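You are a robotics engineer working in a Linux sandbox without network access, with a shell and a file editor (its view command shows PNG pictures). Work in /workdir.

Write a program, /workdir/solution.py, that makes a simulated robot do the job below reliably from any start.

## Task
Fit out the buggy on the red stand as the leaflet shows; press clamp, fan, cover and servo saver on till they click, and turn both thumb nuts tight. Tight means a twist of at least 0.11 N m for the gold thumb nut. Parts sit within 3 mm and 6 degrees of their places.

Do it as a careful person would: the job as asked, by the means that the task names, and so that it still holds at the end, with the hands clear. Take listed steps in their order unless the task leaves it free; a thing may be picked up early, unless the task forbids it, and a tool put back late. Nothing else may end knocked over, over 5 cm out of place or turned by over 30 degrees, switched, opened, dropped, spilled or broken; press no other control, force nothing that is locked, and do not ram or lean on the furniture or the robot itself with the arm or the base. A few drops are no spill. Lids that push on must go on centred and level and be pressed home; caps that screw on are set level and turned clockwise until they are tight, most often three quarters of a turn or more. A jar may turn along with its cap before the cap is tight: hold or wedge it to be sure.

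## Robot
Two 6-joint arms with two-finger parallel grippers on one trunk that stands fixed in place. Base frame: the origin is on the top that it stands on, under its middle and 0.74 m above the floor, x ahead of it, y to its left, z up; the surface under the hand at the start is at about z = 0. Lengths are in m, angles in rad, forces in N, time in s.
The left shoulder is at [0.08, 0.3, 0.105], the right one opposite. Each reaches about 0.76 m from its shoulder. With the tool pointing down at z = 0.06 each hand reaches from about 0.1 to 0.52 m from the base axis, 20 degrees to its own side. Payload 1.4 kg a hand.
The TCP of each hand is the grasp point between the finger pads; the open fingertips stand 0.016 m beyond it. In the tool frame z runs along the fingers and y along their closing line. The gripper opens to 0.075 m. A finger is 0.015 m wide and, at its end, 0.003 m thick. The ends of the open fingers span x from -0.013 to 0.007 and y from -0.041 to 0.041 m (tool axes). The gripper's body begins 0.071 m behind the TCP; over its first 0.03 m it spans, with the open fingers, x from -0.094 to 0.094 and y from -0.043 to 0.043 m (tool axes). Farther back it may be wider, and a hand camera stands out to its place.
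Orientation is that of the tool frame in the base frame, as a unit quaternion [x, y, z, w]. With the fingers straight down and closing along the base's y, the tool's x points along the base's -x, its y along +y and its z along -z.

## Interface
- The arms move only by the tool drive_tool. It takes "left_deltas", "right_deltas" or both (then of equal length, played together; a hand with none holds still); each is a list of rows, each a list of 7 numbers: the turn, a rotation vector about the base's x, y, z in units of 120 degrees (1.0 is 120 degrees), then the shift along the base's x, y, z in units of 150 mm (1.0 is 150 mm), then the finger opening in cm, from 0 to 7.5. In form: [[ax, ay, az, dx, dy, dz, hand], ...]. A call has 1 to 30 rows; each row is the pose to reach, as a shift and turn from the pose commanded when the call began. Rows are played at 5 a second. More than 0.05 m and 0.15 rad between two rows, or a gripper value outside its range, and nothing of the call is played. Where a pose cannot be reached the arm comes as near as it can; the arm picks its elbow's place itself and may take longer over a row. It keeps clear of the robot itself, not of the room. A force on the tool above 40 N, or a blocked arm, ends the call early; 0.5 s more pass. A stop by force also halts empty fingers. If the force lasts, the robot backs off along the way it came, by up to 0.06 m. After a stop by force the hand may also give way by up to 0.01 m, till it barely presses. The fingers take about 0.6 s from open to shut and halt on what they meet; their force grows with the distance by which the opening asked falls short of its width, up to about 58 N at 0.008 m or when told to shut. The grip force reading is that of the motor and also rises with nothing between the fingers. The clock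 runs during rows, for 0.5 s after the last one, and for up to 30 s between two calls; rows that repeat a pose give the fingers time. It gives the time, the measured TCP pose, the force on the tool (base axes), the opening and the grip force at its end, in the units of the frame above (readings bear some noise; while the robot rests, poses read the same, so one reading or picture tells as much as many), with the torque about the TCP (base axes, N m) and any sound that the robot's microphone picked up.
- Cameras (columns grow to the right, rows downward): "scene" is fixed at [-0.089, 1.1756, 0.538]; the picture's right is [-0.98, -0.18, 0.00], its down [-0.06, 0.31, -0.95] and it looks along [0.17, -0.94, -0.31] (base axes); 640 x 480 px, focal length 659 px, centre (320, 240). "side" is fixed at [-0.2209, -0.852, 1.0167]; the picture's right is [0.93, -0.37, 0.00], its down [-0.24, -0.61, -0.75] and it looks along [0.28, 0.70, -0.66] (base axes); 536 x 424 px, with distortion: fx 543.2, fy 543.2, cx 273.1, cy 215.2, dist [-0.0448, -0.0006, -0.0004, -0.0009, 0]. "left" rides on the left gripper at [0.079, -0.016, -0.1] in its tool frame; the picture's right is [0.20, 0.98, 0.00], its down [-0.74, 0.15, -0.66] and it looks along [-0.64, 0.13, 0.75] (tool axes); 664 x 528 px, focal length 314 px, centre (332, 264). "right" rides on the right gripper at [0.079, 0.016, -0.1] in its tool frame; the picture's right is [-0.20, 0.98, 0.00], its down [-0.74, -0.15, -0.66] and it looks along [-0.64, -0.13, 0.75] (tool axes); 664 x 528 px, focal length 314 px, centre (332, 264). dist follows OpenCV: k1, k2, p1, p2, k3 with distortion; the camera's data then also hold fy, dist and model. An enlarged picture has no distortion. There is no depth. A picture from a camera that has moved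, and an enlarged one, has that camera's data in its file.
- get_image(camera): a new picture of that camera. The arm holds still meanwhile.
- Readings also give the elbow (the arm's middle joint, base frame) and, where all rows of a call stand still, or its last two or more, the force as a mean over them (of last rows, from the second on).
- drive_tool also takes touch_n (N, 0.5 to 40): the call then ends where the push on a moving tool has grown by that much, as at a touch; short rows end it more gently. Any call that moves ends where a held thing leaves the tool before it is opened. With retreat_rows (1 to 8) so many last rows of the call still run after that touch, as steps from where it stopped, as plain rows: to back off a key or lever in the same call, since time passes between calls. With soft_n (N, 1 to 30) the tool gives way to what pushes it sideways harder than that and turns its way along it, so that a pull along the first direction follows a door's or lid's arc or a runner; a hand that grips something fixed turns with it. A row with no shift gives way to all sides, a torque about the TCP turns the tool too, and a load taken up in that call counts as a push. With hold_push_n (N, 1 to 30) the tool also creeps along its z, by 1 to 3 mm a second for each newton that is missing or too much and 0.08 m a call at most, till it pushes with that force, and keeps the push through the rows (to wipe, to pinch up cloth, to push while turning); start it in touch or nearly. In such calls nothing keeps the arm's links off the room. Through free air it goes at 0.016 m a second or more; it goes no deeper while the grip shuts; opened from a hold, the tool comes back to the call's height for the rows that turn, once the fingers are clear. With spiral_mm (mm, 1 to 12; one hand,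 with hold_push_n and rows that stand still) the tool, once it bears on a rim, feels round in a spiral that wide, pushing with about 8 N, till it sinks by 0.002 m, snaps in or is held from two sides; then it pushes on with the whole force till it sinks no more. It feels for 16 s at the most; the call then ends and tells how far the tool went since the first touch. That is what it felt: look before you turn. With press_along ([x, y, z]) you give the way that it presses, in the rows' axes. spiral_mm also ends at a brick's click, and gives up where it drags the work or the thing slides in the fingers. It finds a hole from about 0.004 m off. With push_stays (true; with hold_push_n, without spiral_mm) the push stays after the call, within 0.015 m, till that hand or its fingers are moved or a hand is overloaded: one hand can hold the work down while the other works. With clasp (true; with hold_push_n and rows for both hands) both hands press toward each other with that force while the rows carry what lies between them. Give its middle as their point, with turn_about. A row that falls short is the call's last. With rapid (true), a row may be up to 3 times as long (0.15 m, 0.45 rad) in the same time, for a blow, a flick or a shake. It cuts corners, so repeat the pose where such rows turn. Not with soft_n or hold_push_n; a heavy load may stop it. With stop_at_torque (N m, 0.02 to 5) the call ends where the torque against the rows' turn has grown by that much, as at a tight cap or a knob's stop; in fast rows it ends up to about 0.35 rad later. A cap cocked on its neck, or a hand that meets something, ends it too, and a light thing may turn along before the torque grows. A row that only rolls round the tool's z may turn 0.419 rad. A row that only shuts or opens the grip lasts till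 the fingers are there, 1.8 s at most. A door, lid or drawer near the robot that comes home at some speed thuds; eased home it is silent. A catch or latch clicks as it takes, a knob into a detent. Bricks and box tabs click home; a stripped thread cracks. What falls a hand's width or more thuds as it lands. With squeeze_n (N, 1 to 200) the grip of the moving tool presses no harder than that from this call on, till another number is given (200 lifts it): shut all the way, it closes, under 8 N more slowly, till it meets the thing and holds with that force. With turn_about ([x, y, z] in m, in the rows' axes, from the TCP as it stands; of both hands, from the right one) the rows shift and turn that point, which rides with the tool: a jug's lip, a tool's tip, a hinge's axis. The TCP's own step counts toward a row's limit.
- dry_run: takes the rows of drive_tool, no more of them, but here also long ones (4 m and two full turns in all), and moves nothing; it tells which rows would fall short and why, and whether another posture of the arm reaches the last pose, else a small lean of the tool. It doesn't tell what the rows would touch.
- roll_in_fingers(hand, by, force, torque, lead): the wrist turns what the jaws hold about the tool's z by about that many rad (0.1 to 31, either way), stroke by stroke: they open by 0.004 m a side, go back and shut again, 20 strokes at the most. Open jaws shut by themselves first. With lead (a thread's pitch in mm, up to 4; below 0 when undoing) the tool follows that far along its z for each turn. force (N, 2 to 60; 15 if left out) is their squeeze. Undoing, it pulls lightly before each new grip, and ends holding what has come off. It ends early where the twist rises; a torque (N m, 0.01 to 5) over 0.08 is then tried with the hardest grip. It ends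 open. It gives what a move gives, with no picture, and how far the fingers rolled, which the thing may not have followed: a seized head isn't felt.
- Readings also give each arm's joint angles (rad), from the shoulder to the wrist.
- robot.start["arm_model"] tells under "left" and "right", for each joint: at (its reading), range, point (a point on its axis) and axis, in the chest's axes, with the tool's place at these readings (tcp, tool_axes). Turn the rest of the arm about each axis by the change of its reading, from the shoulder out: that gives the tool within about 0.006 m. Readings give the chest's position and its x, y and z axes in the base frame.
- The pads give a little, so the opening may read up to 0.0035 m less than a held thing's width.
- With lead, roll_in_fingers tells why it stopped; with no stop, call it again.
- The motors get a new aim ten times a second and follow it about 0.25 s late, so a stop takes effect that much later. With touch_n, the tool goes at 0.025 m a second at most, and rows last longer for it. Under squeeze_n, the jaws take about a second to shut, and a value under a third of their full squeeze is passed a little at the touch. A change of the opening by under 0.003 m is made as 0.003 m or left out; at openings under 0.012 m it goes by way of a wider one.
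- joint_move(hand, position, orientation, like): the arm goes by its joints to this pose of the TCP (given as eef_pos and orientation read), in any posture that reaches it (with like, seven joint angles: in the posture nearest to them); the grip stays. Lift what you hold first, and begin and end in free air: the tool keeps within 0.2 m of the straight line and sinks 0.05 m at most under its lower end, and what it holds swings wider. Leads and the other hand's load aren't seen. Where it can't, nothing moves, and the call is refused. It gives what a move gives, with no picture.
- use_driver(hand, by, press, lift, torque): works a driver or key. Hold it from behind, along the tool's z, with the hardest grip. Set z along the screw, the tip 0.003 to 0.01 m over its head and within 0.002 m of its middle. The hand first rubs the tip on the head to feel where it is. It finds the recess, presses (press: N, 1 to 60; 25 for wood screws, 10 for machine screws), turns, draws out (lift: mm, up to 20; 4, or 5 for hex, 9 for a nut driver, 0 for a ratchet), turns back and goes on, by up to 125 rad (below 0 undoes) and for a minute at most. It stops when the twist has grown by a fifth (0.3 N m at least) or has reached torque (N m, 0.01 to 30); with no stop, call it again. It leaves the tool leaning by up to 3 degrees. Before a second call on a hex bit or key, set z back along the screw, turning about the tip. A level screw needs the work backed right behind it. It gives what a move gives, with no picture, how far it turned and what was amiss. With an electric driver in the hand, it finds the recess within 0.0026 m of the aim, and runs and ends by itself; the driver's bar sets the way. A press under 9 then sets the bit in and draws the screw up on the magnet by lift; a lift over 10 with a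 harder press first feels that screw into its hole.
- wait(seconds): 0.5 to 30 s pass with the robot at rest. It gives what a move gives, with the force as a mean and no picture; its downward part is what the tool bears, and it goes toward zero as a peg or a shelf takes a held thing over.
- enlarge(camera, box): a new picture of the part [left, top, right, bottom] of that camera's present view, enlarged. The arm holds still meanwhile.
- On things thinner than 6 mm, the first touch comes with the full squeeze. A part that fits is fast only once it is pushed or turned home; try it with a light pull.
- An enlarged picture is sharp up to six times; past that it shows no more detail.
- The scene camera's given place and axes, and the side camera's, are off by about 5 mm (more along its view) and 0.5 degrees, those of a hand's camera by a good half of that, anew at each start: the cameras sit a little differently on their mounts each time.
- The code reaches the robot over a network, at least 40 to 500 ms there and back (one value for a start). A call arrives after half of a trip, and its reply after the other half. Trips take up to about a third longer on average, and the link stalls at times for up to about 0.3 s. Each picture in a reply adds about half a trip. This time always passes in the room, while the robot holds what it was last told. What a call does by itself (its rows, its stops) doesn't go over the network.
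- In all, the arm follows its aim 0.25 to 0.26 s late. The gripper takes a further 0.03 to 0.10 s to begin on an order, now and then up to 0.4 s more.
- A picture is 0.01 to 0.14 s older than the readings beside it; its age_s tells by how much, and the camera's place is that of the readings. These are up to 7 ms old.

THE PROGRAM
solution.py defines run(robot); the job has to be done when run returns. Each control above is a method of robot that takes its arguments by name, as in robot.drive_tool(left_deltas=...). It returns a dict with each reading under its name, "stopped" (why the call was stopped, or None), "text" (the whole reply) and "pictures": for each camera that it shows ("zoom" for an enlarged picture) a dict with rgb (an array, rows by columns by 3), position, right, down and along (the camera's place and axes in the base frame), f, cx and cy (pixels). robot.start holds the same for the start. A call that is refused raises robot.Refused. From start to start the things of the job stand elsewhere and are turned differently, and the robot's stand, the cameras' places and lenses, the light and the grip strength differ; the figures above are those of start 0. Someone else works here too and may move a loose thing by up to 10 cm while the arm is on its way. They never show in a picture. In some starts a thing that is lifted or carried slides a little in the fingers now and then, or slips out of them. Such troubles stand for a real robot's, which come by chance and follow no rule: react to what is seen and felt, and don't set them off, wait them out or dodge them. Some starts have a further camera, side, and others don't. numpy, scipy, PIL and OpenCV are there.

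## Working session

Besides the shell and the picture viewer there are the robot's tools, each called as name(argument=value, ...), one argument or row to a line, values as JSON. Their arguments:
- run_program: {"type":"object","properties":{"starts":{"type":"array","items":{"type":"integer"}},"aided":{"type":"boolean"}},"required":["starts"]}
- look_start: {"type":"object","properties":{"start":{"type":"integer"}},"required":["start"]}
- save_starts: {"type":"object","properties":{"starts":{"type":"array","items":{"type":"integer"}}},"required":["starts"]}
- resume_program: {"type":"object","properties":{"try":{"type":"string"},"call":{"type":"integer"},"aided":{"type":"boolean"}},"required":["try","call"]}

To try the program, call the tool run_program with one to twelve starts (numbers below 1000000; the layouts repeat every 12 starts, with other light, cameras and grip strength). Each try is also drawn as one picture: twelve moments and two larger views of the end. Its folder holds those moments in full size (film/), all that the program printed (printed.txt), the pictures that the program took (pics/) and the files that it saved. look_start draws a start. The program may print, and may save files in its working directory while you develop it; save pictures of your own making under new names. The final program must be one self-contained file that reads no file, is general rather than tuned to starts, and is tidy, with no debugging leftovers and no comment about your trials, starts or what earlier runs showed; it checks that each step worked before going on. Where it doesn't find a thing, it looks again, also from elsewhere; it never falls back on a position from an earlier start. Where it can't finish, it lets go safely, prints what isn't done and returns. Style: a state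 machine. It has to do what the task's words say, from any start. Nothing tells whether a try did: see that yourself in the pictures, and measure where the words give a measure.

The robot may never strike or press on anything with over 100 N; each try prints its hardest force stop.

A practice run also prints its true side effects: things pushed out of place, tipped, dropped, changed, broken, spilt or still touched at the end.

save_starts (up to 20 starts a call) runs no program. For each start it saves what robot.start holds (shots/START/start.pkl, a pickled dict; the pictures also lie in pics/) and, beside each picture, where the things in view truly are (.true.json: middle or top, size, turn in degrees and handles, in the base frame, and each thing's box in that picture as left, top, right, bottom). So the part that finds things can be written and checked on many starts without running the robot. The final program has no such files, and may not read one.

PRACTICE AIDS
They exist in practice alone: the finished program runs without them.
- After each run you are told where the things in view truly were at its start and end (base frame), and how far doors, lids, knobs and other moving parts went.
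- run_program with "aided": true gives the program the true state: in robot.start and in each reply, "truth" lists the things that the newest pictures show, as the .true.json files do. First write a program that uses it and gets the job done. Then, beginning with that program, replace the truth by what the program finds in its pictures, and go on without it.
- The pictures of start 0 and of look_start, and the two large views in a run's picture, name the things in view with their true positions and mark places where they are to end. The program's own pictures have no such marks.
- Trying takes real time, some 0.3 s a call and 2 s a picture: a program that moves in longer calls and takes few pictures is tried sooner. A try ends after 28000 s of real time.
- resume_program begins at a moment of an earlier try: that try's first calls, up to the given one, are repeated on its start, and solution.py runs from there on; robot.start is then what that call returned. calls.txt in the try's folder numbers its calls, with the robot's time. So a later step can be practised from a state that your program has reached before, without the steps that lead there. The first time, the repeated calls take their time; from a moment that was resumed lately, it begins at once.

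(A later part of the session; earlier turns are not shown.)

run_program(
  starts=[123,124,125,126,127,128,129,130,131,132,133,134],
  aided=false,
)

```text
start 123: the program ran to its end; ended at 2037 s after 990 calls; force stops 0; side effects: none; picture: runs/051_start123/film.png
truly, at the start (base frame, m): silver buggy motor middle [0.49, 0.076, 0.018], turned -179.0 degrees; orange speed controller middle [0.362, 0.163, 0.012], turned -133.0 degrees; purple receiver middle [0.412, 0.23, 0.008], turned -97.0 degrees; red banded servo middle [0.209, 0.221, 0.021], turned -179.0 degrees; long stick pack middle [0.348, -0.134, 0.012], turned 48.0 degrees; blue battery strap middle [0.199, -0.113, 0.007], turned 98.0 degrees; red finned motor clamp middle [0.606, -0.146, 0.013], turned 64.0 degrees; black cooling fan middle [0.482, 0.179, 0.006], turned -144.0 degrees; clear receiver cover middle [0.111, 0.157, 0.01], turned 55.0 degrees; white servo saver middle [0.146, 0.067, 0.006], turned 165.0 degrees; gold thumb nut middle [0.423, 0.015, 0.006], turned 0.0 degrees; gold thumb nut middle [0.463, -0.11, 0.006], turned -52.0 degrees; boxed shocks middle [0.342, -0.32, 0.011], turned -90.0 degrees; club address label middle [0.5, -0.358, 0.075], turned -90.0 degrees; front right buggy wheel middle [0.407, 0.175, 0.062], turned to -0.0 degrees (shut 0.0, open 360.0); boxed bearings middle [0.392, -0.398, 0.012], turned -90.0 degrees
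truly, at the end (base frame, m): silver buggy motor middle [0.354, -0.024, 0.063], turned 0.0 degrees; orange speed controller middle [0.351, 0.027, 0.055], turned 90.0 degrees; purple receiver middle [0.352, 0.076, 0.051], turned -90.0 degrees; red banded servo middle [0.352, 0.12, 0.064], turned -90.0 degrees; long stick pack middle [0.284, 0.044, 0.055], turned -90.0 degrees; blue battery strap middle [0.284, 0.044, 0.074], turned 90.0 degrees; red finned motor clamp middle [0.35, -0.023, 0.077], turned -90.0 degrees; black cooling fan middle [0.351, 0.027, 0.069], turned -180.0 degrees; clear receiver cover middle [0.352, 0.076, 0.053], turned 90.0 degrees; white servo saver middle [0.342, 0.128, 0.086], turned -91.0 degrees; gold thumb nut middle [0.284, -0.036, 0.076], turned -96.0 degrees; gold thumb nut middle [0.283, 0.124, 0.076], turned -66.0 degrees; brown spares carton left bottom flap middle [0.25, -0.535, 0.008], turned to 0.0 degrees (shut 90.0, open 0.0); brown spares carton front bottom flap middle [0.246, -0.565, 0.002], turned to 0.0 degrees (shut 90.0, open 0.0); boxed servo middle [0.242, -0.398, 0.013], turned -90.0 degrees; brown spares carton left wall middle [0.332, -0.535, 0.008], turned to 2.0 degrees (shut 90.0, open 0.0)
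truly, parts that move: front right buggy wheel turns from 0 (shut) to 360 (open) degrees: -0 at the start, -0 to -0 on the way, -0 at the end; front left buggy wheel turns from 0 (shut) to 360 (open) degrees: -0 at the start, -0 to -0 on the way, -0 at the end; rear right buggy wheel turns from 0 (shut) to 360 (open) degrees: -0 at the start, -0 to -0 on the way, -0 at the end; rear left buggy wheel turns from 0 (shut) to 360 (open) degrees: -0 at the start, -0.3 to 0.6 on the way, 0.6 at the end; brown spares carton left bottom flap turns from 90 (shut) to 0 (open) degrees: 0 at the start, 0 to 0 on the way, 0 at the end; brown spares carton front bottom flap turns from 90 (shut) to 0 (open) degrees: 0 at the start, 0 to 0 on the way, 0 at the end; brown spares carton left wall turns from 90 (shut) to 0 (open) degrees: 2 at the start, 2 to 2 on the way, 2 at the end
  394 s: setback, as the motor is not where it was
  451 s: setback, as the motor is not where it was
  544 s: the motor is fitted
  664 s: the clamp is fitted
 1018 s: the speed controller is fitted
 1066 s: the fan is fitted
 1108 s: the receiver is fitted
 1158 s: the cover is fitted
 1244 s: the servo is fitted
 1284 s: the servo saver is fitted
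 1458 s: the pack is fitted
 1497 s: the strap is fitted
 1760 s: the thumb nut is fitted
 2034 s: the thumb nut is fitted
 2037 s: 12 of 12 parts are fitted

start 124: the program ran to its end; ended at 1114 s after 437 calls; force stops 0; side effects: none; picture: runs/051_start124/film.png
truly, at the start (base frame, m): silver buggy motor middle [0.417, -0.024, 0.018], turned -165.0 degrees; orange speed controller middle [0.138, 0.213, 0.012], turned -74.0 degrees; purple receiver middle [0.193, 0.297, 0.008], turned 110.0 degrees; red banded servo middle [0.112, 0.112, 0.021], turned 19.0 degrees; long stick pack middle [0.219, -0.136, 0.012], turned -152.0 degrees; blue battery strap middle [0.308, -0.226, 0.007], turned 2.0 degrees; red finned motor clamp middle [0.377, -0.158, 0.013], turned -132.0 degrees; black cooling fan middle [0.424, 0.037, 0.006], turned 70.0 degrees; clear receiver cover middle [0.295, 0.213, 0.01], turned -12.0 degrees; white servo saver middle [0.342, 0.301, 0.006], turned 34.0 degrees; gold thumb nut middle [0.194, 0.167, 0.006], turned -55.0 degrees; gold thumb nut middle [0.11, -0.102, 0.006], turned 74.0 degrees; club address label middle [0.45, -0.358, 0.075], turned -90.0 degrees; label feeder middle [0.476, -0.358, 0.038], turned -90.0 degrees; front right buggy wheel middle [0.357, 0.175, 0.062], turned to -0.0 degrees (shut 0.0, open 360.0); boxed shocks middle [0.292, -0.32, 0.011], turned -90.0 degrees
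truly, at the end (base frame, m): silver buggy motor middle [0.303, -0.023, 0.063], turned 0.0 degrees; orange speed controller middle [0.138, 0.213, 0.012], turned -74.0 degrees; purple receiver middle [0.193, 0.297, 0.008], turned 110.0 degrees; red banded servo middle [0.112, 0.112, 0.021], turned 19.0 degrees; long stick pack middle [0.219, -0.136, 0.012], turned -152.0 degrees; blue battery strap middle [0.043, -0.117, 0.014], turned 10.0 degrees; red finned motor clamp middle [0.3, -0.023, 0.077], turned -91.0 degrees; black cooling fan middle [0.424, 0.037, 0.006], turned 70.0 degrees; clear receiver cover middle [0.295, 0.213, 0.01], turned -12.0 degrees; white servo saver middle [0.342, 0.301, 0.006], turned 34.0 degrees; gold thumb nut middle [0.194, 0.167, 0.006], turned -55.0 degrees; gold thumb nut middle [0.111, -0.103, 0.006], turned 75.0 degrees; brown spares carton left bottom flap middle [0.2, -0.535, 0.008], turned to 0.0 degrees (shut 90.0, open 0.0); brown spares carton left wall middle [0.282, -0.535, 0.008], turned to 2.0 degrees (shut 90.0, open 0.0); brown spares carton front bottom flap middle [0.196, -0.565, 0.002], turned to 0.0 degrees (shut 90.0, open 0.0); boxed servo middle [0.192, -0.398, 0.013], turned -90.0 degrees
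truly, parts that move: front right buggy wheel turns from 0 (shut) to 360 (open) degrees: -0 at the start, -0 to -0 on the way, -0 at the end; front left buggy wheel turns from 0 (shut) to 360 (open) degrees: -0 at the start, -0 to -0 on the way, -0 at the end; rear right buggy wheel turns from 0 (shut) to 360 (open) degrees: -0 at the start, -0 to -0 on the way, -0 at the end; rear left buggy wheel turns from 0 (shut) to 360 (open) degrees: -0 at the start, -0 to -0 on the way, -0 at the end; brown spares carton left bottom flap turns from 90 (shut) to 0 (open) degrees: 0 at the start, 0 to 0 on the way, 0 at the end; brown spares carton left wall turns from 90 (shut) to 0 (open) degrees: 2 at the start, 2 to 2 on the way, 2 at the end; brown spares carton front bottom flap turns from 90 (shut) to 0 (open) degrees: 0 at the start, 0 to 0 on the way, 0 at the end
  550 s: the motor is fitted
  578 s: setback, as the right arm stopped: stopped in row 9 (right hand): the held thing left the tool; the commanded pose is now the measured one
  750 s: the clamp is fitted
  805 s: setback, as the strap is not where it was
  821 s: setback, as the strap is not where it was
  844 s: setback, as the strap is not where it was
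  881 s: setback, as the fingers did not close on the strap as they should
  907 s: setback, as the strap is not where it was
  952 s: setback, as the fingers did not close on the strap as they should
 1000 s: setback, as the fingers did not close on the strap as they should
 1012 s: setback, as there is no way to take the speed controller
 1058 s: setback, as the fingers did not close on the strap as they should
 1064 s: setback, as there is no way to take the speed controller
 1108 s: setback, as the fingers did not close on the strap as they should
 1108 s: giving up, as the fingers did not close on the strap as they should; not fitted: speed controller, fan, receiver, cover, servo, servo saver, pack, strap, thumb nut, thumb nut
 1114 s: 2 of 12 parts are fitted

start 125: the program ran to its end; ended at 1941 s after 909 calls; force stops 0; side effects: none; picture: runs/051_start125/film.png
truly, at the start (base frame, m): silver buggy motor middle [0.143, 0.093, 0.018], turned -133.0 degrees; orange speed controller middle [0.126, 0.421, 0.012], turned 117.0 degrees; purple receiver middle [0.438, 0.422, 0.008], turned 106.0 degrees; red banded servo middle [0.359, 0.453, 0.021], turned 141.0 degrees; long stick pack middle [0.368, 0.073, 0.012], turned -10.0 degrees; blue battery strap middle [0.327, -0.099, 0.007], turned 2.0 degrees; red finned motor clamp middle [0.405, -0.01, 0.013], turned 121.0 degrees; black cooling fan middle [0.138, 0.229, 0.006], turned 86.0 degrees; clear receiver cover middle [0.191, 0.328, 0.01], turned 161.0 degrees; white servo saver middle [0.375, 0.396, 0.006], turned 6.0 degrees; gold thumb nut middle [0.317, 0.323, 0.006], turned -103.0 degrees; gold thumb nut middle [0.419, 0.306, 0.006], turned 128.0 degrees; front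 right buggy wheel middle [0.407, 0.325, 0.062], turned to -0.5 degrees (shut 0.0, open 360.0); boxed bearings middle [0.392, -0.248, 0.012], turned -90.0 degrees; buggy chassis middle [0.32, 0.204, 0.076], turned -90.0 degrees; club address label middle [0.5, -0.208, 0.075], turned -90.0 degrees
truly, at the end (base frame, m): silver buggy motor middle [0.353, 0.128, 0.063], turned 0.0 degrees; orange speed controller middle [0.351, 0.179, 0.055], turned 90.0 degrees; purple receiver middle [0.352, 0.227, 0.051], turned -90.0 degrees; red banded servo middle [0.351, 0.271, 0.064], turned -90.0 degrees; long stick pack middle [0.284, 0.196, 0.055], turned -91.0 degrees; blue battery strap middle [0.284, 0.196, 0.074], turned -90.0 degrees; red finned motor clamp middle [0.35, 0.127, 0.077], turned 91.0 degrees; black cooling fan middle [0.351, 0.179, 0.069], turned -179.0 degrees; clear receiver cover middle [0.352, 0.226, 0.053], turned 90.0 degrees; white servo saver middle [0.341, 0.279, 0.086], turned -91.0 degrees; gold thumb nut middle [0.284, 0.275, 0.076], turned -113.0 degrees; gold thumb nut middle [0.284, 0.115, 0.076], turned 135.0 degrees; front left buggy wheel middle [0.233, 0.325, 0.062], turned to 0.0 degrees (shut 0.0, open 360.0); brown spares carton back bottom flap middle [0.246, -0.555, 0.011], turned to 0.0 degrees (shut 90.0, open 0.0); brown spares carton back wall middle [0.332, -0.555, 0.011], turned to 178.0 degrees (shut 90.0, open 0.0); brown spares carton left bottom flap middle [0.25, -0.385, 0.008], turned to 0.0 degrees (shut 90.0, open 0.0)
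truly, parts that move: front right buggy wheel turns from 0 (shut) to 360 (open) degrees: -0.5 at the start, -0.5 to -0.5 on the way, -0.5 at the end; front left buggy wheel turns from 0 (shut) to 360 (open) degrees: 0 at the start, 0 to 0 on the way, 0 at the end; rear right buggy wheel turns from 0 (shut) to 360 (open) degrees: 0 at the start, 0 to 0 on the way, 0 at the end; rear left buggy wheel turns from 0 (shut) to 360 (open) degrees: 0 at the start, 0 to 0.5 on the way, 0.1 at the end; brown spares carton back wall turns from 90 (shut) to 0 (open) degrees: 178 at the start, 178 to 178 on the way, 178 at the end; brown spares carton left bottom flap turns from 90 (shut) to 0 (open) degrees: 0 at the start, 0 to 0 on the way, 0 at the end; brown spares carton left wall turns from 90 (shut) to 0 (open) degrees: 2 at the start, 2 to 2 on the way, 2 at the end; brown spares carton front top flap turns from 90 (shut) to 0 (open) degrees: 0 at the start, 0 to 0 on the way, 0 at the end
  471 s: the motor is fitted
  606 s: the clamp is fitted
  668 s: the speed controller is fitted
  721 s: the fan is fitted
  768 s: the receiver is fitted
  888 s: the cover is fitted
  968 s: the servo is fitted
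 1009 s: the servo saver is fitted
 1166 s: the pack is fitted
 1436 s: the strap is fitted
 1689 s: the thumb nut is fitted
 1938 s: the thumb nut is fitted
 1941 s: 12 of 12 parts are fitted

start 126: the program ran to its end; ended at 2145 s after 1033 calls; force stops 0; side effects: none; picture: runs/051_start126/film.png
truly, at the start (base frame, m): silver buggy motor middle [0.585, -0.146, 0.018], turned -88.0 degrees; orange speed controller middle [0.414, 0.293, 0.012], turned 170.0 degrees; purple receiver middle [0.306, 0.354, 0.008], turned 123.0 degrees; red banded servo middle [0.277, 0.3, 0.021], turned 110.0 degrees; long stick pack middle [0.208, -0.085, 0.012], turned -11.0 degrees; blue battery strap middle [0.243, -0.189, 0.007], turned 21.0 degrees; red finned motor clamp middle [0.444, 0.004, 0.013], turned 58.0 degrees; black cooling fan middle [0.427, 0.097, 0.006], turned 42.0 degrees; clear receiver cover middle [0.188, 0.258, 0.01], turned -89.0 degrees; white servo saver middle [0.186, 0.16, 0.006], turned 58.0 degrees; gold thumb nut middle [0.272, 0.201, 0.006], turned 105.0 degrees; front right buggy wheel middle [0.407, 0.225, 0.062], turned to -0.0 degrees (shut 0.0, open 360.0); club address label middle [0.5, -0.308, 0.075], turned -90.0 degrees; boxed bearings middle [0.392, -0.348, 0.012], turned -90.0 degrees; boxed shocks middle [0.342, -0.27, 0.011], turned -90.0 degrees; boxed pinions middle [0.325, -0.348, 0.01], turned -90.0 degrees
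truly, at the end (base frame, m): silver buggy motor middle [0.354, 0.027, 0.063], turned 1.0 degrees; orange speed controller middle [0.352, 0.077, 0.055], turned 90.0 degrees; purple receiver middle [0.352, 0.126, 0.051], turned -90.0 degrees; red banded servo middle [0.352, 0.171, 0.064], turned -90.0 degrees; long stick pack middle [0.285, 0.095, 0.055], turned -90.0 degrees; blue battery strap middle [0.284, 0.095, 0.074], turned 90.0 degrees; red finned motor clamp middle [0.35, 0.027, 0.077], turned -89.0 degrees; black cooling fan middle [0.352, 0.077, 0.069], turned 0.0 degrees; clear receiver cover middle [0.352, 0.126, 0.053], turned -90.0 degrees; white servo saver middle [0.342, 0.179, 0.086], turned -90.0 degrees; gold thumb nut middle [0.284, 0.175, 0.076], turned -84.0 degrees; gold thumb nut middle [0.284, 0.015, 0.076], turned -19.0 degrees; brown spares carton left bottom flap middle [0.25, -0.485, 0.008], turned to 0.0 degrees (shut 90.0, open 0.0); brown spares carton front bottom flap middle [0.246, -0.515, 0.002], turned to 0.0 degrees (shut 90.0, open 0.0); brown spares carton left wall middle [0.332, -0.485, 0.008], turned to 2.0 degrees (shut 90.0, open 0.0); brown spares carton back bottom flap middle [0.246, -0.655, 0.011], turned to 0.0 degrees (shut 90.0, open 0.0)
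truly, parts that move: front right buggy wheel turns from 0 (shut) to 360 (open) degrees: -0 at the start, -0 to -0 on the way, 0 at the end; front left buggy wheel turns from 0 (shut) to 360 (open) degrees: -0 at the start, -0 to -0 on the way, 0 at the end; rear right buggy wheel turns from 0 (shut) to 360 (open) degrees: -0 at the start, -0 to -0 on the way, 0 at the end; rear left buggy wheel turns from 0 (shut) to 360 (open) degrees: -0 at the start, -0 to -0 on the way, 0 at the end; brown spares carton left bottom flap turns from 90 (shut) to 0 (open) degrees: 0 at the start, 0 to 0 on the way, 0 at the end; brown spares carton front bottom flap turns from 90 (shut) to 0 (open) degrees: 0 at the start, 0 to 0 on the way, 0 at the end; brown spares carton left wall turns from 90 (shut) to 0 (open) degrees: 2 at the start, 2 to 2 on the way, 2 at the end; brown spares carton back bottom flap turns from 90 (shut) to 0 (open) degrees: 0 at the start, 0 to 0 on the way, 0 at the end
  426 s: the motor is fitted
  574 s: the clamp is fitted
  633 s: the speed controller is fitted
  678 s: the fan is fitted
  732 s: the receiver is fitted
  747 s: setback, as joint_move was refused: it found no way there; nothing moved
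  996 s: the cover is fitted
 1085 s: the servo is fitted
 1137 s: the servo saver is fitted
 1249 s: the pack is fitted
 1514 s: the strap is fitted
 1809 s: the thumb nut is fitted
 2141 s: the thumb nut is fitted
 2145 s: 12 of 12 parts are fitted

start 127: the program ran to its end; ended at 1756 s after 872 calls; force stops 0; side effects: none; picture: runs/051_start127/film.png
truly, at the start (base frame, m): silver buggy motor middle [0.359, 0.091, 0.018], turned 157.0 degrees; orange speed controller middle [0.081, 0.531, 0.012], turned 8.0 degrees; purple receiver middle [0.217, 0.322, 0.008], turned 81.0 degrees; red banded servo middle [0.454, 0.617, 0.021], turned -88.0 degrees; long stick pack middle [0.204, 0.087, 0.012], turned 1.0 degrees; blue battery strap middle [0.365, 0.015, 0.007], turned -6.0 degrees; red finned motor clamp middle [0.509, 0.189, 0.013], turned 132.0 degrees; black cooling fan middle [0.453, 0.311, 0.006], turned 99.0 degrees; clear receiver cover middle [0.554, 0.563, 0.01], turned 123.0 degrees; white servo saver middle [0.384, 0.179, 0.006], turned -169.0 degrees; gold thumb nut middle [0.287, 0.453, 0.006], turned -101.0 degrees; gold thumb nut middle [0.45, 0.227, 0.006], turned 0.0 degrees; buggy chassis middle [0.32, 0.304, 0.076], turned -90.0 degrees; brown spares carton left top flap middle [0.414, -0.285, 0.008], turned to 0.0 degrees (shut 90.0, open 0.0); brown spares carton front top flap middle [0.418, -0.315, 0.002], turned to 0.0 degrees (shut 90.0, open 0.0); brown spares carton left wall middle [0.332, -0.285, 0.008], turned to 2.0 degrees (shut 90.0, open 0.0)
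truly, at the end (base frame, m): silver buggy motor middle [0.353, 0.227, 0.063], turned -1.0 degrees; orange speed controller middle [0.352, 0.278, 0.055], turned -90.0 degrees; purple receiver middle [0.351, 0.326, 0.051], turned -90.0 degrees; red banded servo middle [0.352, 0.371, 0.064], turned -90.0 degrees; long stick pack middle [0.284, 0.295, 0.055], turned -91.0 degrees; blue battery strap middle [0.283, 0.296, 0.074], turned 90.0 degrees; red finned motor clamp middle [0.349, 0.227, 0.077], turned -90.0 degrees; black cooling fan middle [0.352, 0.278, 0.069], turned 180.0 degrees; clear receiver cover middle [0.352, 0.326, 0.053], turned -90.0 degrees; white servo saver middle [0.342, 0.38, 0.086], turned -91.0 degrees; gold thumb nut middle [0.284, 0.376, 0.076], turned -137.0 degrees; gold thumb nut middle [0.283, 0.216, 0.076], turned -22.0 degrees; front left buggy wheel middle [0.233, 0.426, 0.062], turned to -0.0 degrees (shut 0.0, open 360.0); brown spares carton back bottom flap middle [0.246, -0.455, 0.011], turned to 0.0 degrees (shut 90.0, open 0.0); front right buggy wheel middle [0.407, 0.425, 0.062], turned to -0.0 degrees (shut 0.0, open 360.0); brown spares carton back wall middle [0.332, -0.455, 0.011], turned to 178.0 degrees (shut 90.0, open 0.0)
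truly, parts that move: brown spares carton left top flap turns from 90 (shut) to 0 (open) degrees: 0 at the start, 0 to 0 on the way, 0 at the end; brown spares carton front top flap turns from 90 (shut) to 0 (open) degrees: 0 at the start, 0 to 0 on the way, 0 at the end; brown spares carton left wall turns from 90 (shut) to 0 (open) degrees: 2 at the start, 2 to 2 on the way, 2 at the end; rear right buggy wheel turns from 0 (shut) to 360 (open) degrees: -0 at the start, -0 to -0 on the way, -0 at the end; front right buggy wheel turns from 0 (shut) to 360 (open) degrees: -0 at the start, -0 to -0 on the way, -0 at the end; rear left buggy wheel turns from 0 (shut) to 360 (open) degrees: -0 at the start, -0 to -0 on the way, -0 at the end; front left buggy wheel turns from 0 (shut) to 360 (open) degrees: -0 at the start, -0 to -0 on the way, -0 at the end; brown spares carton back bottom flap turns from 90 (shut) to 0 (open) degrees: 0 at the start, 0 to 0 on the way, 0 at the end
  401 s: the motor is fitted
  511 s: the clamp is fitted
  554 s: the speed controller is fitted
  598 s: the fan is fitted
  847 s: the receiver is fitted
  928 s: the cover is fitted
  982 s: the servo is fitted
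 1119 s: the servo saver is fitted
 1172 s: the pack is fitted
 1215 s: the strap is fitted
 1457 s: the thumb nut is fitted
 1752 s: the thumb nut is fitted
 1756 s: 12 of 12 parts are fitted

start 128: the program ran to its end; ended at 2738 s after 1312 calls; force stops 0; side effects: none; picture: runs/051_start128/film.png
truly, at the start (base frame, m): silver buggy motor middle [0.438, -0.06, 0.018], turned 67.0 degrees; orange speed controller middle [0.424, 0.298, 0.012], turned 41.0 degrees; purple receiver middle [0.434, 0.372, 0.008], turned -144.0 degrees; red banded servo middle [0.464, 0.083, 0.021], turned 83.0 degrees; long stick pack middle [0.34, -0.095, 0.012], turned -70.0 degrees; blue battery strap middle [0.187, -0.148, 0.007], turned -19.0 degrees; red finned motor clamp middle [0.529, -0.171, 0.013], turned -120.0 degrees; black cooling fan middle [0.119, 0.233, 0.006], turned -172.0 degrees; clear receiver cover middle [0.177, -0.053, 0.01], turned 113.0 degrees; white servo saver middle [0.434, 0.227, 0.006], turned -6.0 degrees; gold thumb nut middle [0.225, 0.103, 0.006], turned -11.0 degrees; gold thumb nut middle [0.327, -0.193, 0.006], turned -87.0 degrees; front right buggy wheel middle [0.407, 0.225, 0.062], turned to -0.0 degrees (shut 0.0, open 360.0); club address label middle [0.5, -0.308, 0.075], turned -90.0 degrees; boxed bearings middle [0.392, -0.348, 0.012], turned -90.0 degrees; boxed shocks middle [0.342, -0.27, 0.011], turned -90.0 degrees
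truly, at the end (base frame, m): 
truly, parts that move: front right buggy wheel turns from 0 (shut) to 360 (open) degrees: -0 at the start, -0 to -0 on the way, -0 at the end; front left buggy wheel turns from 0 (shut) to 360 (open) degrees: -0 at the start, -0 to -0 on the way, -0 at the end; rear right buggy wheel turns from 0 (shut) to 360 (open) degrees: -0 at the start, -0 to -0 on the way, -0 at the end; rear left buggy wheel turns from 0 (shut) to 360 (open) degrees: -0 at the start, -0 to -0 on the way, -0 at the end; brown spares carton left wall turns from 90 (shut) to 0 (open) degrees: 2 at the start, 2 to 2 on the way, 2 at the end; brown spares carton left bottom flap turns from 90 (shut) to 0 (open) degrees: 0 at the start, 0 to 0 on the way, 0 at the end; brown spares carton front bottom flap turns from 90 (shut) to 0 (open) degrees: 0 at the start, 0 to 0 on the way, 0 at the end
  496 s: the motor is fitted
  601 s: the clamp is fitted
  666 s: the speed controller is fitted
 1020 s: setback, as the fan does not go into its place
 1177 s: setback, as the fan does not go into its place
 1332 s: setback, as the fan does not go into its place
 1502 s: setback, as the fan does not go into its place
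 1676 s: setback, as the fan does not go into its place
 1833 s: setback, as the fan does not go into its place
 2015 s: setback, as the fan does not go into its place
 2193 s: setback, as the fan does not go into its place
 2354 s: setback, as the fan does not go into its place
 2538 s: setback, as the fan does not go into its place
 2702 s: setback, as the fan does not go into its place
 2702 s: giving up, as the fan does not go into its place; not fitted: fan, receiver, cover, servo, servo saver, pack, strap, thumb nut, thumb nut
 2738 s: 3 of 12 parts are fitted

start 129: the program ran to its end; ended at 1733 s after 853 calls; force stops 0; side effects: none; picture: runs/051_start129/film.png
truly, at the start (base frame, m): silver buggy motor middle [0.415, -0.186, 0.018], turned 94.0 degrees; orange speed controller middle [0.355, 0.242, 0.012], turned 103.0 degrees; purple receiver middle [0.254, 0.342, 0.008], turned -19.0 degrees; red banded servo middle [0.074, 0.143, 0.021], turned -156.0 degrees; long stick pack middle [0.132, -0.009, 0.012], turned 101.0 degrees; blue battery strap middle [0.151, -0.179, 0.007], turned -14.0 degrees; red finned motor clamp middle [0.396, -0.059, 0.013], turned 95.0 degrees; black cooling fan middle [0.432, 0.25, 0.006], turned 71.0 degrees; clear receiver cover middle [0.211, 0.205, 0.01], turned -8.0 degrees; white servo saver middle [0.139, 0.202, 0.006], turned -157.0 degrees; gold thumb nut middle [0.285, -0.163, 0.006], turned -4.0 degrees; gold thumb nut middle [0.015, 0.088, 0.006], turned -146.0 degrees; club address label middle [0.45, -0.358, 0.075], turned -90.0 degrees; label feeder middle [0.476, -0.358, 0.038], turned -90.0 degrees; front right buggy wheel middle [0.357, 0.175, 0.062], turned to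 -0.0 degrees (shut 0.0, open 360.0); boxed shocks middle [0.292, -0.32, 0.011], turned -90.0 degrees
truly, at the end (base frame, m): silver buggy motor middle [0.303, -0.024, 0.063], turned 0.0 degrees; orange speed controller middle [0.301, 0.027, 0.055], turned -90.0 degrees; purple receiver middle [0.301, 0.075, 0.051], turned -90.0 degrees; red banded servo middle [0.301, 0.121, 0.064], turned -90.0 degrees; long stick pack middle [0.234, 0.045, 0.055], turned -90.0 degrees; blue battery strap middle [0.233, 0.045, 0.074], turned -90.0 degrees; red finned motor clamp middle [0.3, -0.023, 0.077], turned 90.0 degrees; black cooling fan middle [0.301, 0.027, 0.069], turned 0.0 degrees; clear receiver cover middle [0.302, 0.076, 0.053], turned -90.0 degrees; white servo saver middle [0.291, 0.129, 0.086], turned -91.0 degrees; gold thumb nut middle [0.234, 0.125, 0.076], turned -124.0 degrees; gold thumb nut middle [0.233, -0.035, 0.076], turned -106.0 degrees; brown spares carton left bottom flap middle [0.2, -0.535, 0.008], turned to 0.0 degrees (shut 90.0, open 0.0); brown spares carton left wall middle [0.282, -0.535, 0.008], turned to 2.0 degrees (shut 90.0, open 0.0); brown spares carton front bottom flap middle [0.196, -0.565, 0.002], turned to 0.0 degrees (shut 90.0, open 0.0); boxed servo middle [0.192, -0.398, 0.013], turned -90.0 degrees
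truly, parts that move: front right buggy wheel turns from 0 (shut) to 360 (open) degrees: -0 at the start, -0 to -0 on the way, 0 at the end; front left buggy wheel turns from 0 (shut) to 360 (open) degrees: -0 at the start, -0 to -0 on the way, 0 at the end; brown spares carton left bottom flap turns from 90 (shut) to 0 (open) degrees: 0 at the start, 0 to 0 on the way, 0 at the end; rear right buggy wheel turns from 0 (shut) to 360 (open) degrees: -0 at the start, -0 to 0.2 on the way, 0.2 at the end; rear left buggy wheel turns from 0 (shut) to 360 (open) degrees: -0 at the start, -0 to -0 on the way, 0 at the end; brown spares carton left wall turns from 90 (shut) to 0 (open) degrees: 2 at the start, 2 to 2 on the way, 2 at the end; brown spares carton front bottom flap turns from 90 (shut) to 0 (open) degrees: 0 at the start, 0 to 0 on the way, 0 at the end
  339 s: the motor is fitted
  476 s: the clamp is fitted
  533 s: the speed controller is fitted
  585 s: the fan is fitted
  624 s: the receiver is fitted
  715 s: the cover is fitted
  759 s: the servo is fitted
  987 s: the servo saver is fitted
 1003 s: setback, as the pack is not where it was
 1117 s: the pack is fitted
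 1168 s: the strap is fitted
 1448 s: the thumb nut is fitted
 1729 s: the thumb nut is fitted
 1733 s: 12 of 12 parts are fitted

start 130: the program ran to its end; ended at 1794 s after 891 calls; force stops 0; side effects: none; picture: runs/051_start130/film.png
truly, at the start (base frame, m): silver buggy motor middle [0.412, -0.019, 0.018], turned 138.0 degrees; orange speed controller middle [0.307, 0.222, 0.012], turned 135.0 degrees; purple receiver middle [0.121, 0.122, 0.008], turned 110.0 degrees; red banded servo middle [0.146, 0.234, 0.021], turned -151.0 degrees; long stick pack middle [0.186, -0.159, 0.012], turned -15.0 degrees; blue battery strap middle [0.191, -0.226, 0.007], turned 1.0 degrees; red finned motor clamp middle [0.39, -0.151, 0.013], turned 117.0 degrees; black cooling fan middle [0.352, 0.289, 0.006], turned 177.0 degrees; clear receiver cover middle [0.116, -0.006, 0.01], turned -91.0 degrees; white servo saver middle [0.178, 0.024, 0.006], turned -27.0 degrees; gold thumb nut middle [0.298, 0.284, 0.006], turned 53.0 degrees; gold thumb nut middle [0.364, -0.3, 0.006], turned 135.0 degrees; club address label middle [0.45, -0.358, 0.075], turned -90.0 degrees; label feeder middle [0.476, -0.358, 0.038], turned -90.0 degrees; front right buggy wheel middle [0.357, 0.175, 0.062], turned to -0.0 degrees (shut 0.0, open 360.0); boxed shocks middle [0.292, -0.32, 0.011], turned -90.0 degrees
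truly, at the end (base frame, m): silver buggy motor middle [0.304, -0.023, 0.063], turned 0.0 degrees; orange speed controller middle [0.302, 0.027, 0.055], turned 90.0 degrees; purple receiver middle [0.302, 0.075, 0.051], turned -90.0 degrees; red banded servo middle [0.302, 0.12, 0.064], turned -90.0 degrees; long stick pack middle [0.234, 0.045, 0.055], turned -90.0 degrees; blue battery strap middle [0.234, 0.044, 0.074], turned 90.0 degrees; red finned motor clamp middle [0.3, -0.024, 0.077], turned 89.0 degrees; black cooling fan middle [0.302, 0.027, 0.069], turned 90.0 degrees; clear receiver cover middle [0.302, 0.075, 0.053], turned -90.0 degrees; white servo saver middle [0.292, 0.128, 0.086], turned -90.0 degrees; gold thumb nut middle [0.235, 0.125, 0.076], turned -165.0 degrees; gold thumb nut middle [0.234, -0.035, 0.076], turned 113.0 degrees; brown spares carton left bottom flap middle [0.2, -0.535, 0.008], turned to 0.0 degrees (shut 90.0, open 0.0); brown spares carton left wall middle [0.282, -0.535, 0.008], turned to 2.0 degrees (shut 90.0, open 0.0); brown spares carton front bottom flap middle [0.196, -0.565, 0.002], turned to 0.0 degrees (shut 90.0, open 0.0); boxed servo middle [0.192, -0.398, 0.013], turned -90.0 degrees
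truly, parts that move: front right buggy wheel turns from 0 (shut) to 360 (open) degrees: -0 at the start, -0.7 to -0 on the way, -0.7 at the end; front left buggy wheel turns from 0 (shut) to 360 (open) degrees: -0 at the start, -104.4 to -0 on the way, -104.4 at the end; rear right buggy wheel turns from 0 (shut) to 360 (open) degrees: -0 at the start, -0.7 to -0 on the way, -0.7 at the end; rear left buggy wheel turns from 0 (shut) to 360 (open) degrees: -0 at the start, -0.7 to -0 on the way, -0.7 at the end; brown spares carton left bottom flap turns from 90 (shut) to 0 (open) degrees: 0 at the start, 0 to 0 on the way, 0 at the end; brown spares carton left wall turns from 90 (shut) to 0 (open) degrees: 2 at the start, 2 to 2 on the way, 2 at the end; brown spares carton front bottom flap turns from 90 (shut) to 0 (open) degrees: 0 at the start, 0 to 0 on the way, 0 at the end
  353 s: the motor is fitted
  476 s: the clamp is fitted
  499 s: setback, as the fingers did not close on the speed controller as they should
  552 s: the speed controller is fitted
  599 s: the fan is fitted
  647 s: the receiver is fitted
  701 s: the cover is fitted
  910 s: the servo is fitted
  990 s: the servo saver is fitted
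 1118 s: the pack is fitted
 1155 s: the strap is fitted
 1432 s: the thumb nut is fitted
 1791 s: the thumb nut is fitted
 1794 s: 12 of 12 parts are fitted

start 131: the program ran to its end; ended at 1897 s after 900 calls; force stops 0; side effects: none; picture: runs/051_start131/film.png
truly, at the start (base frame, m): silver buggy motor middle [0.269, -0.157, 0.018], turned -8.0 degrees; orange speed controller middle [0.31, -0.077, 0.012], turned 32.0 degrees; purple receiver middle [0.428, 0.025, 0.008], turned 163.0 degrees; red banded servo middle [0.185, 0.246, 0.021], turned -100.0 degrees; long stick pack middle [0.117, -0.137, 0.012], turned -33.0 degrees; blue battery strap middle [0.368, -0.269, 0.007], turned 89.0 degrees; red finned motor clamp middle [0.448, -0.23, 0.013], turned 95.0 degrees; black cooling fan middle [0.272, 0.206, 0.006], turned -175.0 degrees; clear receiver cover middle [0.162, 0.324, 0.01], turned -164.0 degrees; white servo saver middle [0.37, -0.011, 0.006], turned 55.0 degrees; gold thumb nut middle [0.378, 0.317, 0.006], turned -20.0 degrees; gold thumb nut middle [0.384, -0.087, 0.006], turned 109.0 degrees; club address label middle [0.45, -0.358, 0.075], turned -90.0 degrees; label feeder middle [0.476, -0.358, 0.038], turned -90.0 degrees; front right buggy wheel middle [0.357, 0.175, 0.062], turned to -0.0 degrees (shut 0.0, open 360.0); boxed shocks middle [0.292, -0.32, 0.011], turned -90.0 degrees
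truly, at the end (base frame, m): silver buggy motor middle [0.304, -0.023, 0.063], turned 0.0 degrees; orange speed controller middle [0.302, 0.027, 0.055], turned -90.0 degrees; purple receiver middle [0.302, 0.076, 0.051], turned -90.0 degrees; red banded servo middle [0.302, 0.121, 0.064], turned -90.0 degrees; long stick pack middle [0.234, 0.044, 0.055], turned -90.0 degrees; blue battery strap middle [0.234, 0.044, 0.074], turned -90.0 degrees; red finned motor clamp middle [0.3, -0.023, 0.077], turned 91.0 degrees; black cooling fan middle [0.302, 0.027, 0.069], turned 90.0 degrees; clear receiver cover middle [0.302, 0.076, 0.053], turned 90.0 degrees; white servo saver middle [0.292, 0.129, 0.086], turned -91.0 degrees; gold thumb nut middle [0.234, -0.035, 0.076], turned -37.0 degrees; gold thumb nut middle [0.233, 0.125, 0.076], turned 81.0 degrees; brown spares carton left bottom flap middle [0.2, -0.535, 0.008], turned to 0.0 degrees (shut 90.0, open 0.0); brown spares carton left wall middle [0.282, -0.535, 0.008], turned to 2.0 degrees (shut 90.0, open 0.0); brown spares carton front bottom flap middle [0.196, -0.565, 0.002], turned to 0.0 degrees (shut 90.0, open 0.0); boxed servo middle [0.192, -0.398, 0.013], turned -90.0 degrees
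truly, parts that move: front right buggy wheel turns from 0 (shut) to 360 (open) degrees: -0 at the start, -0 to -0 on the way, -0 at the end; front left buggy wheel turns from 0 (shut) to 360 (open) degrees: -0 at the start, -0 to -0 on the way, -0 at the end; rear right buggy wheel turns from 0 (shut) to 360 (open) degrees: -0 at the start, -0 to -0 on the way, 0 at the end; rear left buggy wheel turns from 0 (shut) to 360 (open) degrees: -0 at the start, -0 to -0 on the way, -0 at the end; brown spares carton left bottom flap turns from 90 (shut) to 0 (open) degrees: 0 at the start, 0 to 0 on the way, 0 at the end; brown spares carton left wall turns from 90 (shut) to 0 (open) degrees: 2 at the start, 2 to 2 on the way, 2 at the end; brown spares carton front bottom flap turns from 90 (shut) to 0 (open) degrees: 0 at the start, 0 to 0 on the way, 0 at the end
  383 s: the motor is fitted
  514 s: the clamp is fitted
  773 s: the speed controller is fitted
  849 s: the fan is fitted
  895 s: the receiver is fitted
  971 s: the cover is fitted
 1045 s: the servo is fitted
 1087 s: the servo saver is fitted
 1118 s: setback, as the right arm stopped: stopped in row 3 (right hand): the held thing left the tool; the commanded pose is now the measured one
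 1179 s: the pack is fitted
 1297 s: the strap is fitted
 1327 s: setback, as the buggy is not where it was
 1631 s: the thumb nut is fitted
 1893 s: the thumb nut is fitted
 1897 s: 12 of 12 parts are fitted

start 132: the program ran to its end; ended at 2118 s after 991 calls; force stops 0; side effects: none; picture: runs/051_start132/film.png
truly, at the start (base frame, m): silver buggy motor middle [0.443, -0.128, 0.018], turned 143.0 degrees; orange speed controller middle [0.433, 0.221, 0.012], turned -56.0 degrees; purple receiver middle [0.275, 0.191, 0.008], turned -146.0 degrees; red banded servo middle [0.018, 0.131, 0.021], turned -117.0 degrees; long stick pack middle [0.136, -0.084, 0.012], turned 150.0 degrees; blue battery strap middle [0.185, -0.185, 0.007], turned -3.0 degrees; red finned motor clamp middle [0.384, -0.251, 0.013], turned -30.0 degrees; black cooling fan middle [0.326, 0.214, 0.006], turned 95.0 degrees; clear receiver cover middle [0.184, 0.25, 0.01], turned 82.0 degrees; white servo saver middle [0.357, 0.263, 0.006], turned -55.0 degrees; gold thumb nut middle [0.3, 0.297, 0.006], turned 148.0 degrees; club address label middle [0.45, -0.358, 0.075], turned -90.0 degrees; label feeder middle [0.476, -0.358, 0.038], turned -90.0 degrees; front right buggy wheel middle [0.357, 0.175, 0.062], turned to -0.0 degrees (shut 0.0, open 360.0); boxed shocks middle [0.292, -0.32, 0.011], turned -90.0 degrees; boxed bearings middle [0.342, -0.398, 0.012], turned -90.0 degrees
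truly, at the end (base frame, m): silver buggy motor middle [0.303, -0.023, 0.063], turned 1.0 degrees; orange speed controller middle [0.301, 0.027, 0.055], turned -90.0 degrees; purple receiver middle [0.302, 0.075, 0.051], turned -90.0 degrees; red banded servo middle [0.302, 0.121, 0.064], turned -90.0 degrees; long stick pack middle [0.234, 0.045, 0.055], turned -90.0 degrees; blue battery strap middle [0.233, 0.045, 0.074], turned -90.0 degrees; red finned motor clamp middle [0.3, -0.023, 0.077], turned 91.0 degrees; black cooling fan middle [0.301, 0.027, 0.069], turned 2.0 degrees; clear receiver cover middle [0.302, 0.076, 0.053], turned -90.0 degrees; white servo saver middle [0.292, 0.129, 0.086], turned -89.0 degrees; gold thumb nut middle [0.234, -0.035, 0.076], turned 27.0 degrees; gold thumb nut middle [0.234, 0.125, 0.076], turned 12.0 degrees; brown spares carton left bottom flap middle [0.2, -0.535, 0.008], turned to 0.0 degrees (shut 90.0, open 0.0); brown spares carton left wall middle [0.282, -0.535, 0.008], turned to 2.0 degrees (shut 90.0, open 0.0); brown spares carton front bottom flap middle [0.196, -0.565, 0.002], turned to 0.0 degrees (shut 90.0, open 0.0); boxed servo middle [0.192, -0.398, 0.013], turned -90.0 degrees
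truly, parts that move: front right buggy wheel turns from 0 (shut) to 360 (open) degrees: -0 at the start, -0 to -0 on the way, -0 at the end; front left buggy wheel turns from 0 (shut) to 360 (open) degrees: -0 at the start, -0 to -0 on the way, -0 at the end; brown spares carton left bottom flap turns from 90 (shut) to 0 (open) degrees: 0 at the start, 0 to 0 on the way, 0 at the end; rear right buggy wheel turns from 0 (shut) to 360 (open) degrees: -0 at the start, -0 to -0 on the way, 0 at the end; rear left buggy wheel turns from 0 (shut) to 360 (open) degrees: -0 at the start, -1.8 to -0 on the way, -1.8 at the end; brown spares carton left wall turns from 90 (shut) to 0 (open) degrees: 2 at the start, 2 to 2 on the way, 2 at the end; brown spares carton front bottom flap turns from 90 (shut) to 0 (open) degrees: 0 at the start, 0 to 0 on the way, 0 at the end
  432 s: the motor is fitted
  532 s: the clamp is fitted
  558 s: setback, as the speed controller does not sit well in the fingers
  624 s: the speed controller is fitted
  689 s: the fan is fitted
  999 s: the receiver is fitted
 1041 s: the cover is fitted
 1093 s: the servo is fitted
 1183 s: the servo saver is fitted
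 1297 s: the pack is fitted
 1325 s: setback, as the right arm stopped: stopped in row 4 (right hand): the held thing left the tool; the commanded pose is now the measured one
 1557 s: the strap is fitted
 1831 s: the thumb nut is fitted
 2114 s: the thumb nut is fitted
 2118 s: 12 of 12 parts are fitted

start 133: the program ran to its end; ended at 1897 s after 798 calls; force stops 0; side effects: none; picture: runs/051_start133/film.png
truly, at the start (base frame, m): silver buggy motor middle [0.455, 0.148, 0.018], turned -167.0 degrees; orange speed controller middle [0.244, 0.513, 0.012], turned -131.0 degrees; purple receiver middle [0.397, 0.503, 0.008], turned -142.0 degrees; red banded servo middle [0.103, 0.458, 0.021], turned 74.0 degrees; long stick pack middle [0.174, 0.192, 0.012], turned 21.0 degrees; blue battery strap middle [0.19, -0.003, 0.007], turned 2.0 degrees; red finned motor clamp middle [0.338, 0.099, 0.013], turned 31.0 degrees; black cooling fan middle [0.428, 0.413, 0.006], turned -154.0 degrees; clear receiver cover middle [0.351, 0.564, 0.01], turned -74.0 degrees; white servo saver middle [0.207, 0.367, 0.006], turned 165.0 degrees; gold thumb nut middle [0.128, 0.082, 0.006], turned -42.0 degrees; gold thumb nut middle [0.178, 0.471, 0.006], turned 115.0 degrees; brown spares carton left top flap middle [0.414, -0.285, 0.008], turned to 0.0 degrees (shut 90.0, open 0.0); brown spares carton front top flap middle [0.418, -0.315, 0.002], turned to 0.0 degrees (shut 90.0, open 0.0); brown spares carton left wall middle [0.332, -0.285, 0.008], turned to 2.0 degrees (shut 90.0, open 0.0); boxed bearings middle [0.392, -0.148, 0.012], turned -90.0 degrees
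truly, at the end (base frame, m): silver buggy motor middle [0.353, 0.227, 0.063], turned 0.0 degrees; orange speed controller middle [0.351, 0.278, 0.055], turned -90.0 degrees; purple receiver middle [0.351, 0.326, 0.051], turned -90.0 degrees; red banded servo middle [0.352, 0.371, 0.064], turned -90.0 degrees; long stick pack middle [0.285, 0.295, 0.055], turned -91.0 degrees; blue battery strap middle [0.284, 0.296, 0.074], turned 90.0 degrees; red finned motor clamp middle [0.349, 0.227, 0.077], turned 90.0 degrees; black cooling fan middle [0.351, 0.278, 0.069], turned 0.0 degrees; clear receiver cover middle [0.352, 0.326, 0.053], turned -90.0 degrees; white servo saver middle [0.342, 0.379, 0.086], turned -90.0 degrees; gold thumb nut middle [0.284, 0.376, 0.076], turned -155.0 degrees; gold thumb nut middle [0.283, 0.216, 0.076], turned -48.0 degrees; front left buggy wheel middle [0.233, 0.426, 0.062], turned to 0.0 degrees (shut 0.0, open 360.0); brown spares carton back bottom flap middle [0.246, -0.455, 0.011], turned to 0.0 degrees (shut 90.0, open 0.0); front right buggy wheel middle [0.407, 0.425, 0.062], turned to 0.0 degrees (shut 0.0, open 360.0); brown spares carton back wall middle [0.332, -0.455, 0.011], turned to 178.0 degrees (shut 90.0, open 0.0)
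truly, parts that move: brown spares carton left top flap turns from 90 (shut) to 0 (open) degrees: 0 at the start, 0 to 0 on the way, 0 at the end; brown spares carton front top flap turns from 90 (shut) to 0 (open) degrees: 0 at the start, 0 to 0 on the way, 0 at the end; brown spares carton left wall turns from 90 (shut) to 0 (open) degrees: 2 at the start, 2 to 2 on the way, 2 at the end; front left buggy wheel turns from 0 (shut) to 360 (open) degrees: -0 at the start, -0 to -0 on the way, 0 at the end; front right buggy wheel turns from 0 (shut) to 360 (open) degrees: -0 at the start, -0 to -0 on the way, 0 at the end; brown spares carton back bottom flap turns from 90 (shut) to 0 (open) degrees: 0 at the start, 0 to 0 on the way, 0 at the end; rear left buggy wheel turns from 0 (shut) to 360 (open) degrees: -0 at the start, -0 to -0 on the way, 0 at the end; rear right buggy wheel turns from 0 (shut) to 360 (open) degrees: -0 at the start, -0 to -0 on the way, 0 at the end
  492 s: the motor is fitted
  600 s: the clamp is fitted
  651 s: the speed controller is fitted
  675 s: setback, as the strap is not where it was
  840 s: the fan is fitted
  923 s: the receiver is fitted
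  982 s: the cover is fitted
 1045 s: the servo is fitted
 1212 s: the servo saver is fitted
 1290 s: the pack is fitted
 1338 s: the strap is fitted
 1614 s: the thumb nut is fitted
 1892 s: the thumb nut is fitted
 1897 s: 12 of 12 parts are fitted

start 134: the program ran to its end; ended at 2617 s after 1076 calls; force stops 0; side effects: none; picture: runs/051_start134/film.png
truly, at the start (base frame, m): silver buggy motor middle [0.51, -0.198, 0.018], turned 6.0 degrees; orange speed controller middle [0.37, 0.212, 0.012], turned -88.0 degrees; purple receiver middle [0.411, 0.029, 0.008], turned -6.0 degrees; red banded servo middle [0.305, 0.271, 0.021], turned 104.0 degrees; long stick pack middle [0.249, -0.122, 0.012], turned 34.0 degrees; blue battery strap middle [0.235, -0.237, 0.007], turned -17.0 degrees; red finned motor clamp middle [0.372, -0.17, 0.013], turned 90.0 degrees; black cooling fan middle [0.296, 0.189, 0.006], turned 7.0 degrees; white servo saver middle [0.12, -0.069, 0.006], turned -152.0 degrees; gold thumb nut middle [0.061, -0.07, 0.006], turned -77.0 degrees; gold thumb nut middle [0.044, 0.109, 0.006], turned 3.0 degrees; club address label middle [0.45, -0.358, 0.075], turned -90.0 degrees; label feeder middle [0.476, -0.358, 0.038], turned -90.0 degrees; front right buggy wheel middle [0.357, 0.175, 0.062], turned to -0.0 degrees (shut 0.0, open 360.0); boxed shocks middle [0.292, -0.32, 0.011], turned -90.0 degrees; boxed bearings middle [0.342, -0.398, 0.012], turned -90.0 degrees
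truly, at the end (base frame, m): silver buggy motor middle [0.303, -0.023, 0.063], turned -1.0 degrees; orange speed controller middle [0.301, 0.028, 0.055], turned 90.0 degrees; purple receiver middle [0.302, 0.077, 0.051], turned -90.0 degrees; red banded servo middle [0.302, 0.121, 0.064], turned -90.0 degrees; long stick pack middle [0.235, 0.045, 0.055], turned -90.0 degrees; blue battery strap middle [0.234, 0.045, 0.074], turned 89.0 degrees; red finned motor clamp middle [0.299, -0.023, 0.077], turned -91.0 degrees; black cooling fan middle [0.301, 0.028, 0.069], turned -1.0 degrees; clear receiver cover middle [0.302, 0.076, 0.053], turned -90.0 degrees; white servo saver middle [0.292, 0.129, 0.086], turned -89.0 degrees; gold thumb nut middle [0.234, 0.125, 0.076], turned -43.0 degrees; gold thumb nut middle [0.233, -0.035, 0.076], turned 24.0 degrees; brown spares carton left bottom flap middle [0.2, -0.535, 0.008], turned to 0.0 degrees (shut 90.0, open 0.0); brown spares carton left wall middle [0.282, -0.535, 0.008], turned to 2.0 degrees (shut 90.0, open 0.0); boxed servo middle [0.192, -0.398, 0.013], turned -90.0 degrees; brown spares carton front bottom flap middle [0.196, -0.565, 0.002], turned to 0.0 degrees (shut 90.0, open 0.0)
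truly, parts that move: front right buggy wheel turns from 0 (shut) to 360 (open) degrees: -0 at the start, -0 to -0 on the way, 0 at the end; front left buggy wheel turns from 0 (shut) to 360 (open) degrees: -0 at the start, -0 to -0 on the way, 0 at the end; brown spares carton left bottom flap turns from 90 (shut) to 0 (open) degrees: 0 at the start, 0 to 0 on the way, 0 at the end; rear right buggy wheel turns from 0 (shut) to 360 (open) degrees: -0 at the start, -0 to -0 on the way, 0 at the end; rear left buggy wheel turns from 0 (shut) to 360 (open) degrees: -0 at the start, -2.3 to -0 on the way, -2.3 at the end; brown spares carton left wall turns from 90 (shut) to 0 (open) degrees: 2 at the start, 2 to 2 on the way, 2 at the end; brown spares carton front bottom flap turns from 90 (shut) to 0 (open) degrees: 0 at the start, 0 to 0 on the way, 0 at the end
  401 s: the motor is fitted
  556 s: the clamp is fitted
  683 s: the speed controller is fitted
 1162 s: the fan is fitted
 1236 s: the receiver is fitted
 1402 s: the cover is fitted
 1456 s: the servo is fitted
 1510 s: the servo saver is fitted
 1938 s: the pack is fitted
 2002 s: the strap is fitted
 2320 s: the thumb nut is fitted
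 2611 s: the thumb nut is fitted
 2616 s: 12 of 12 parts are fitted
```

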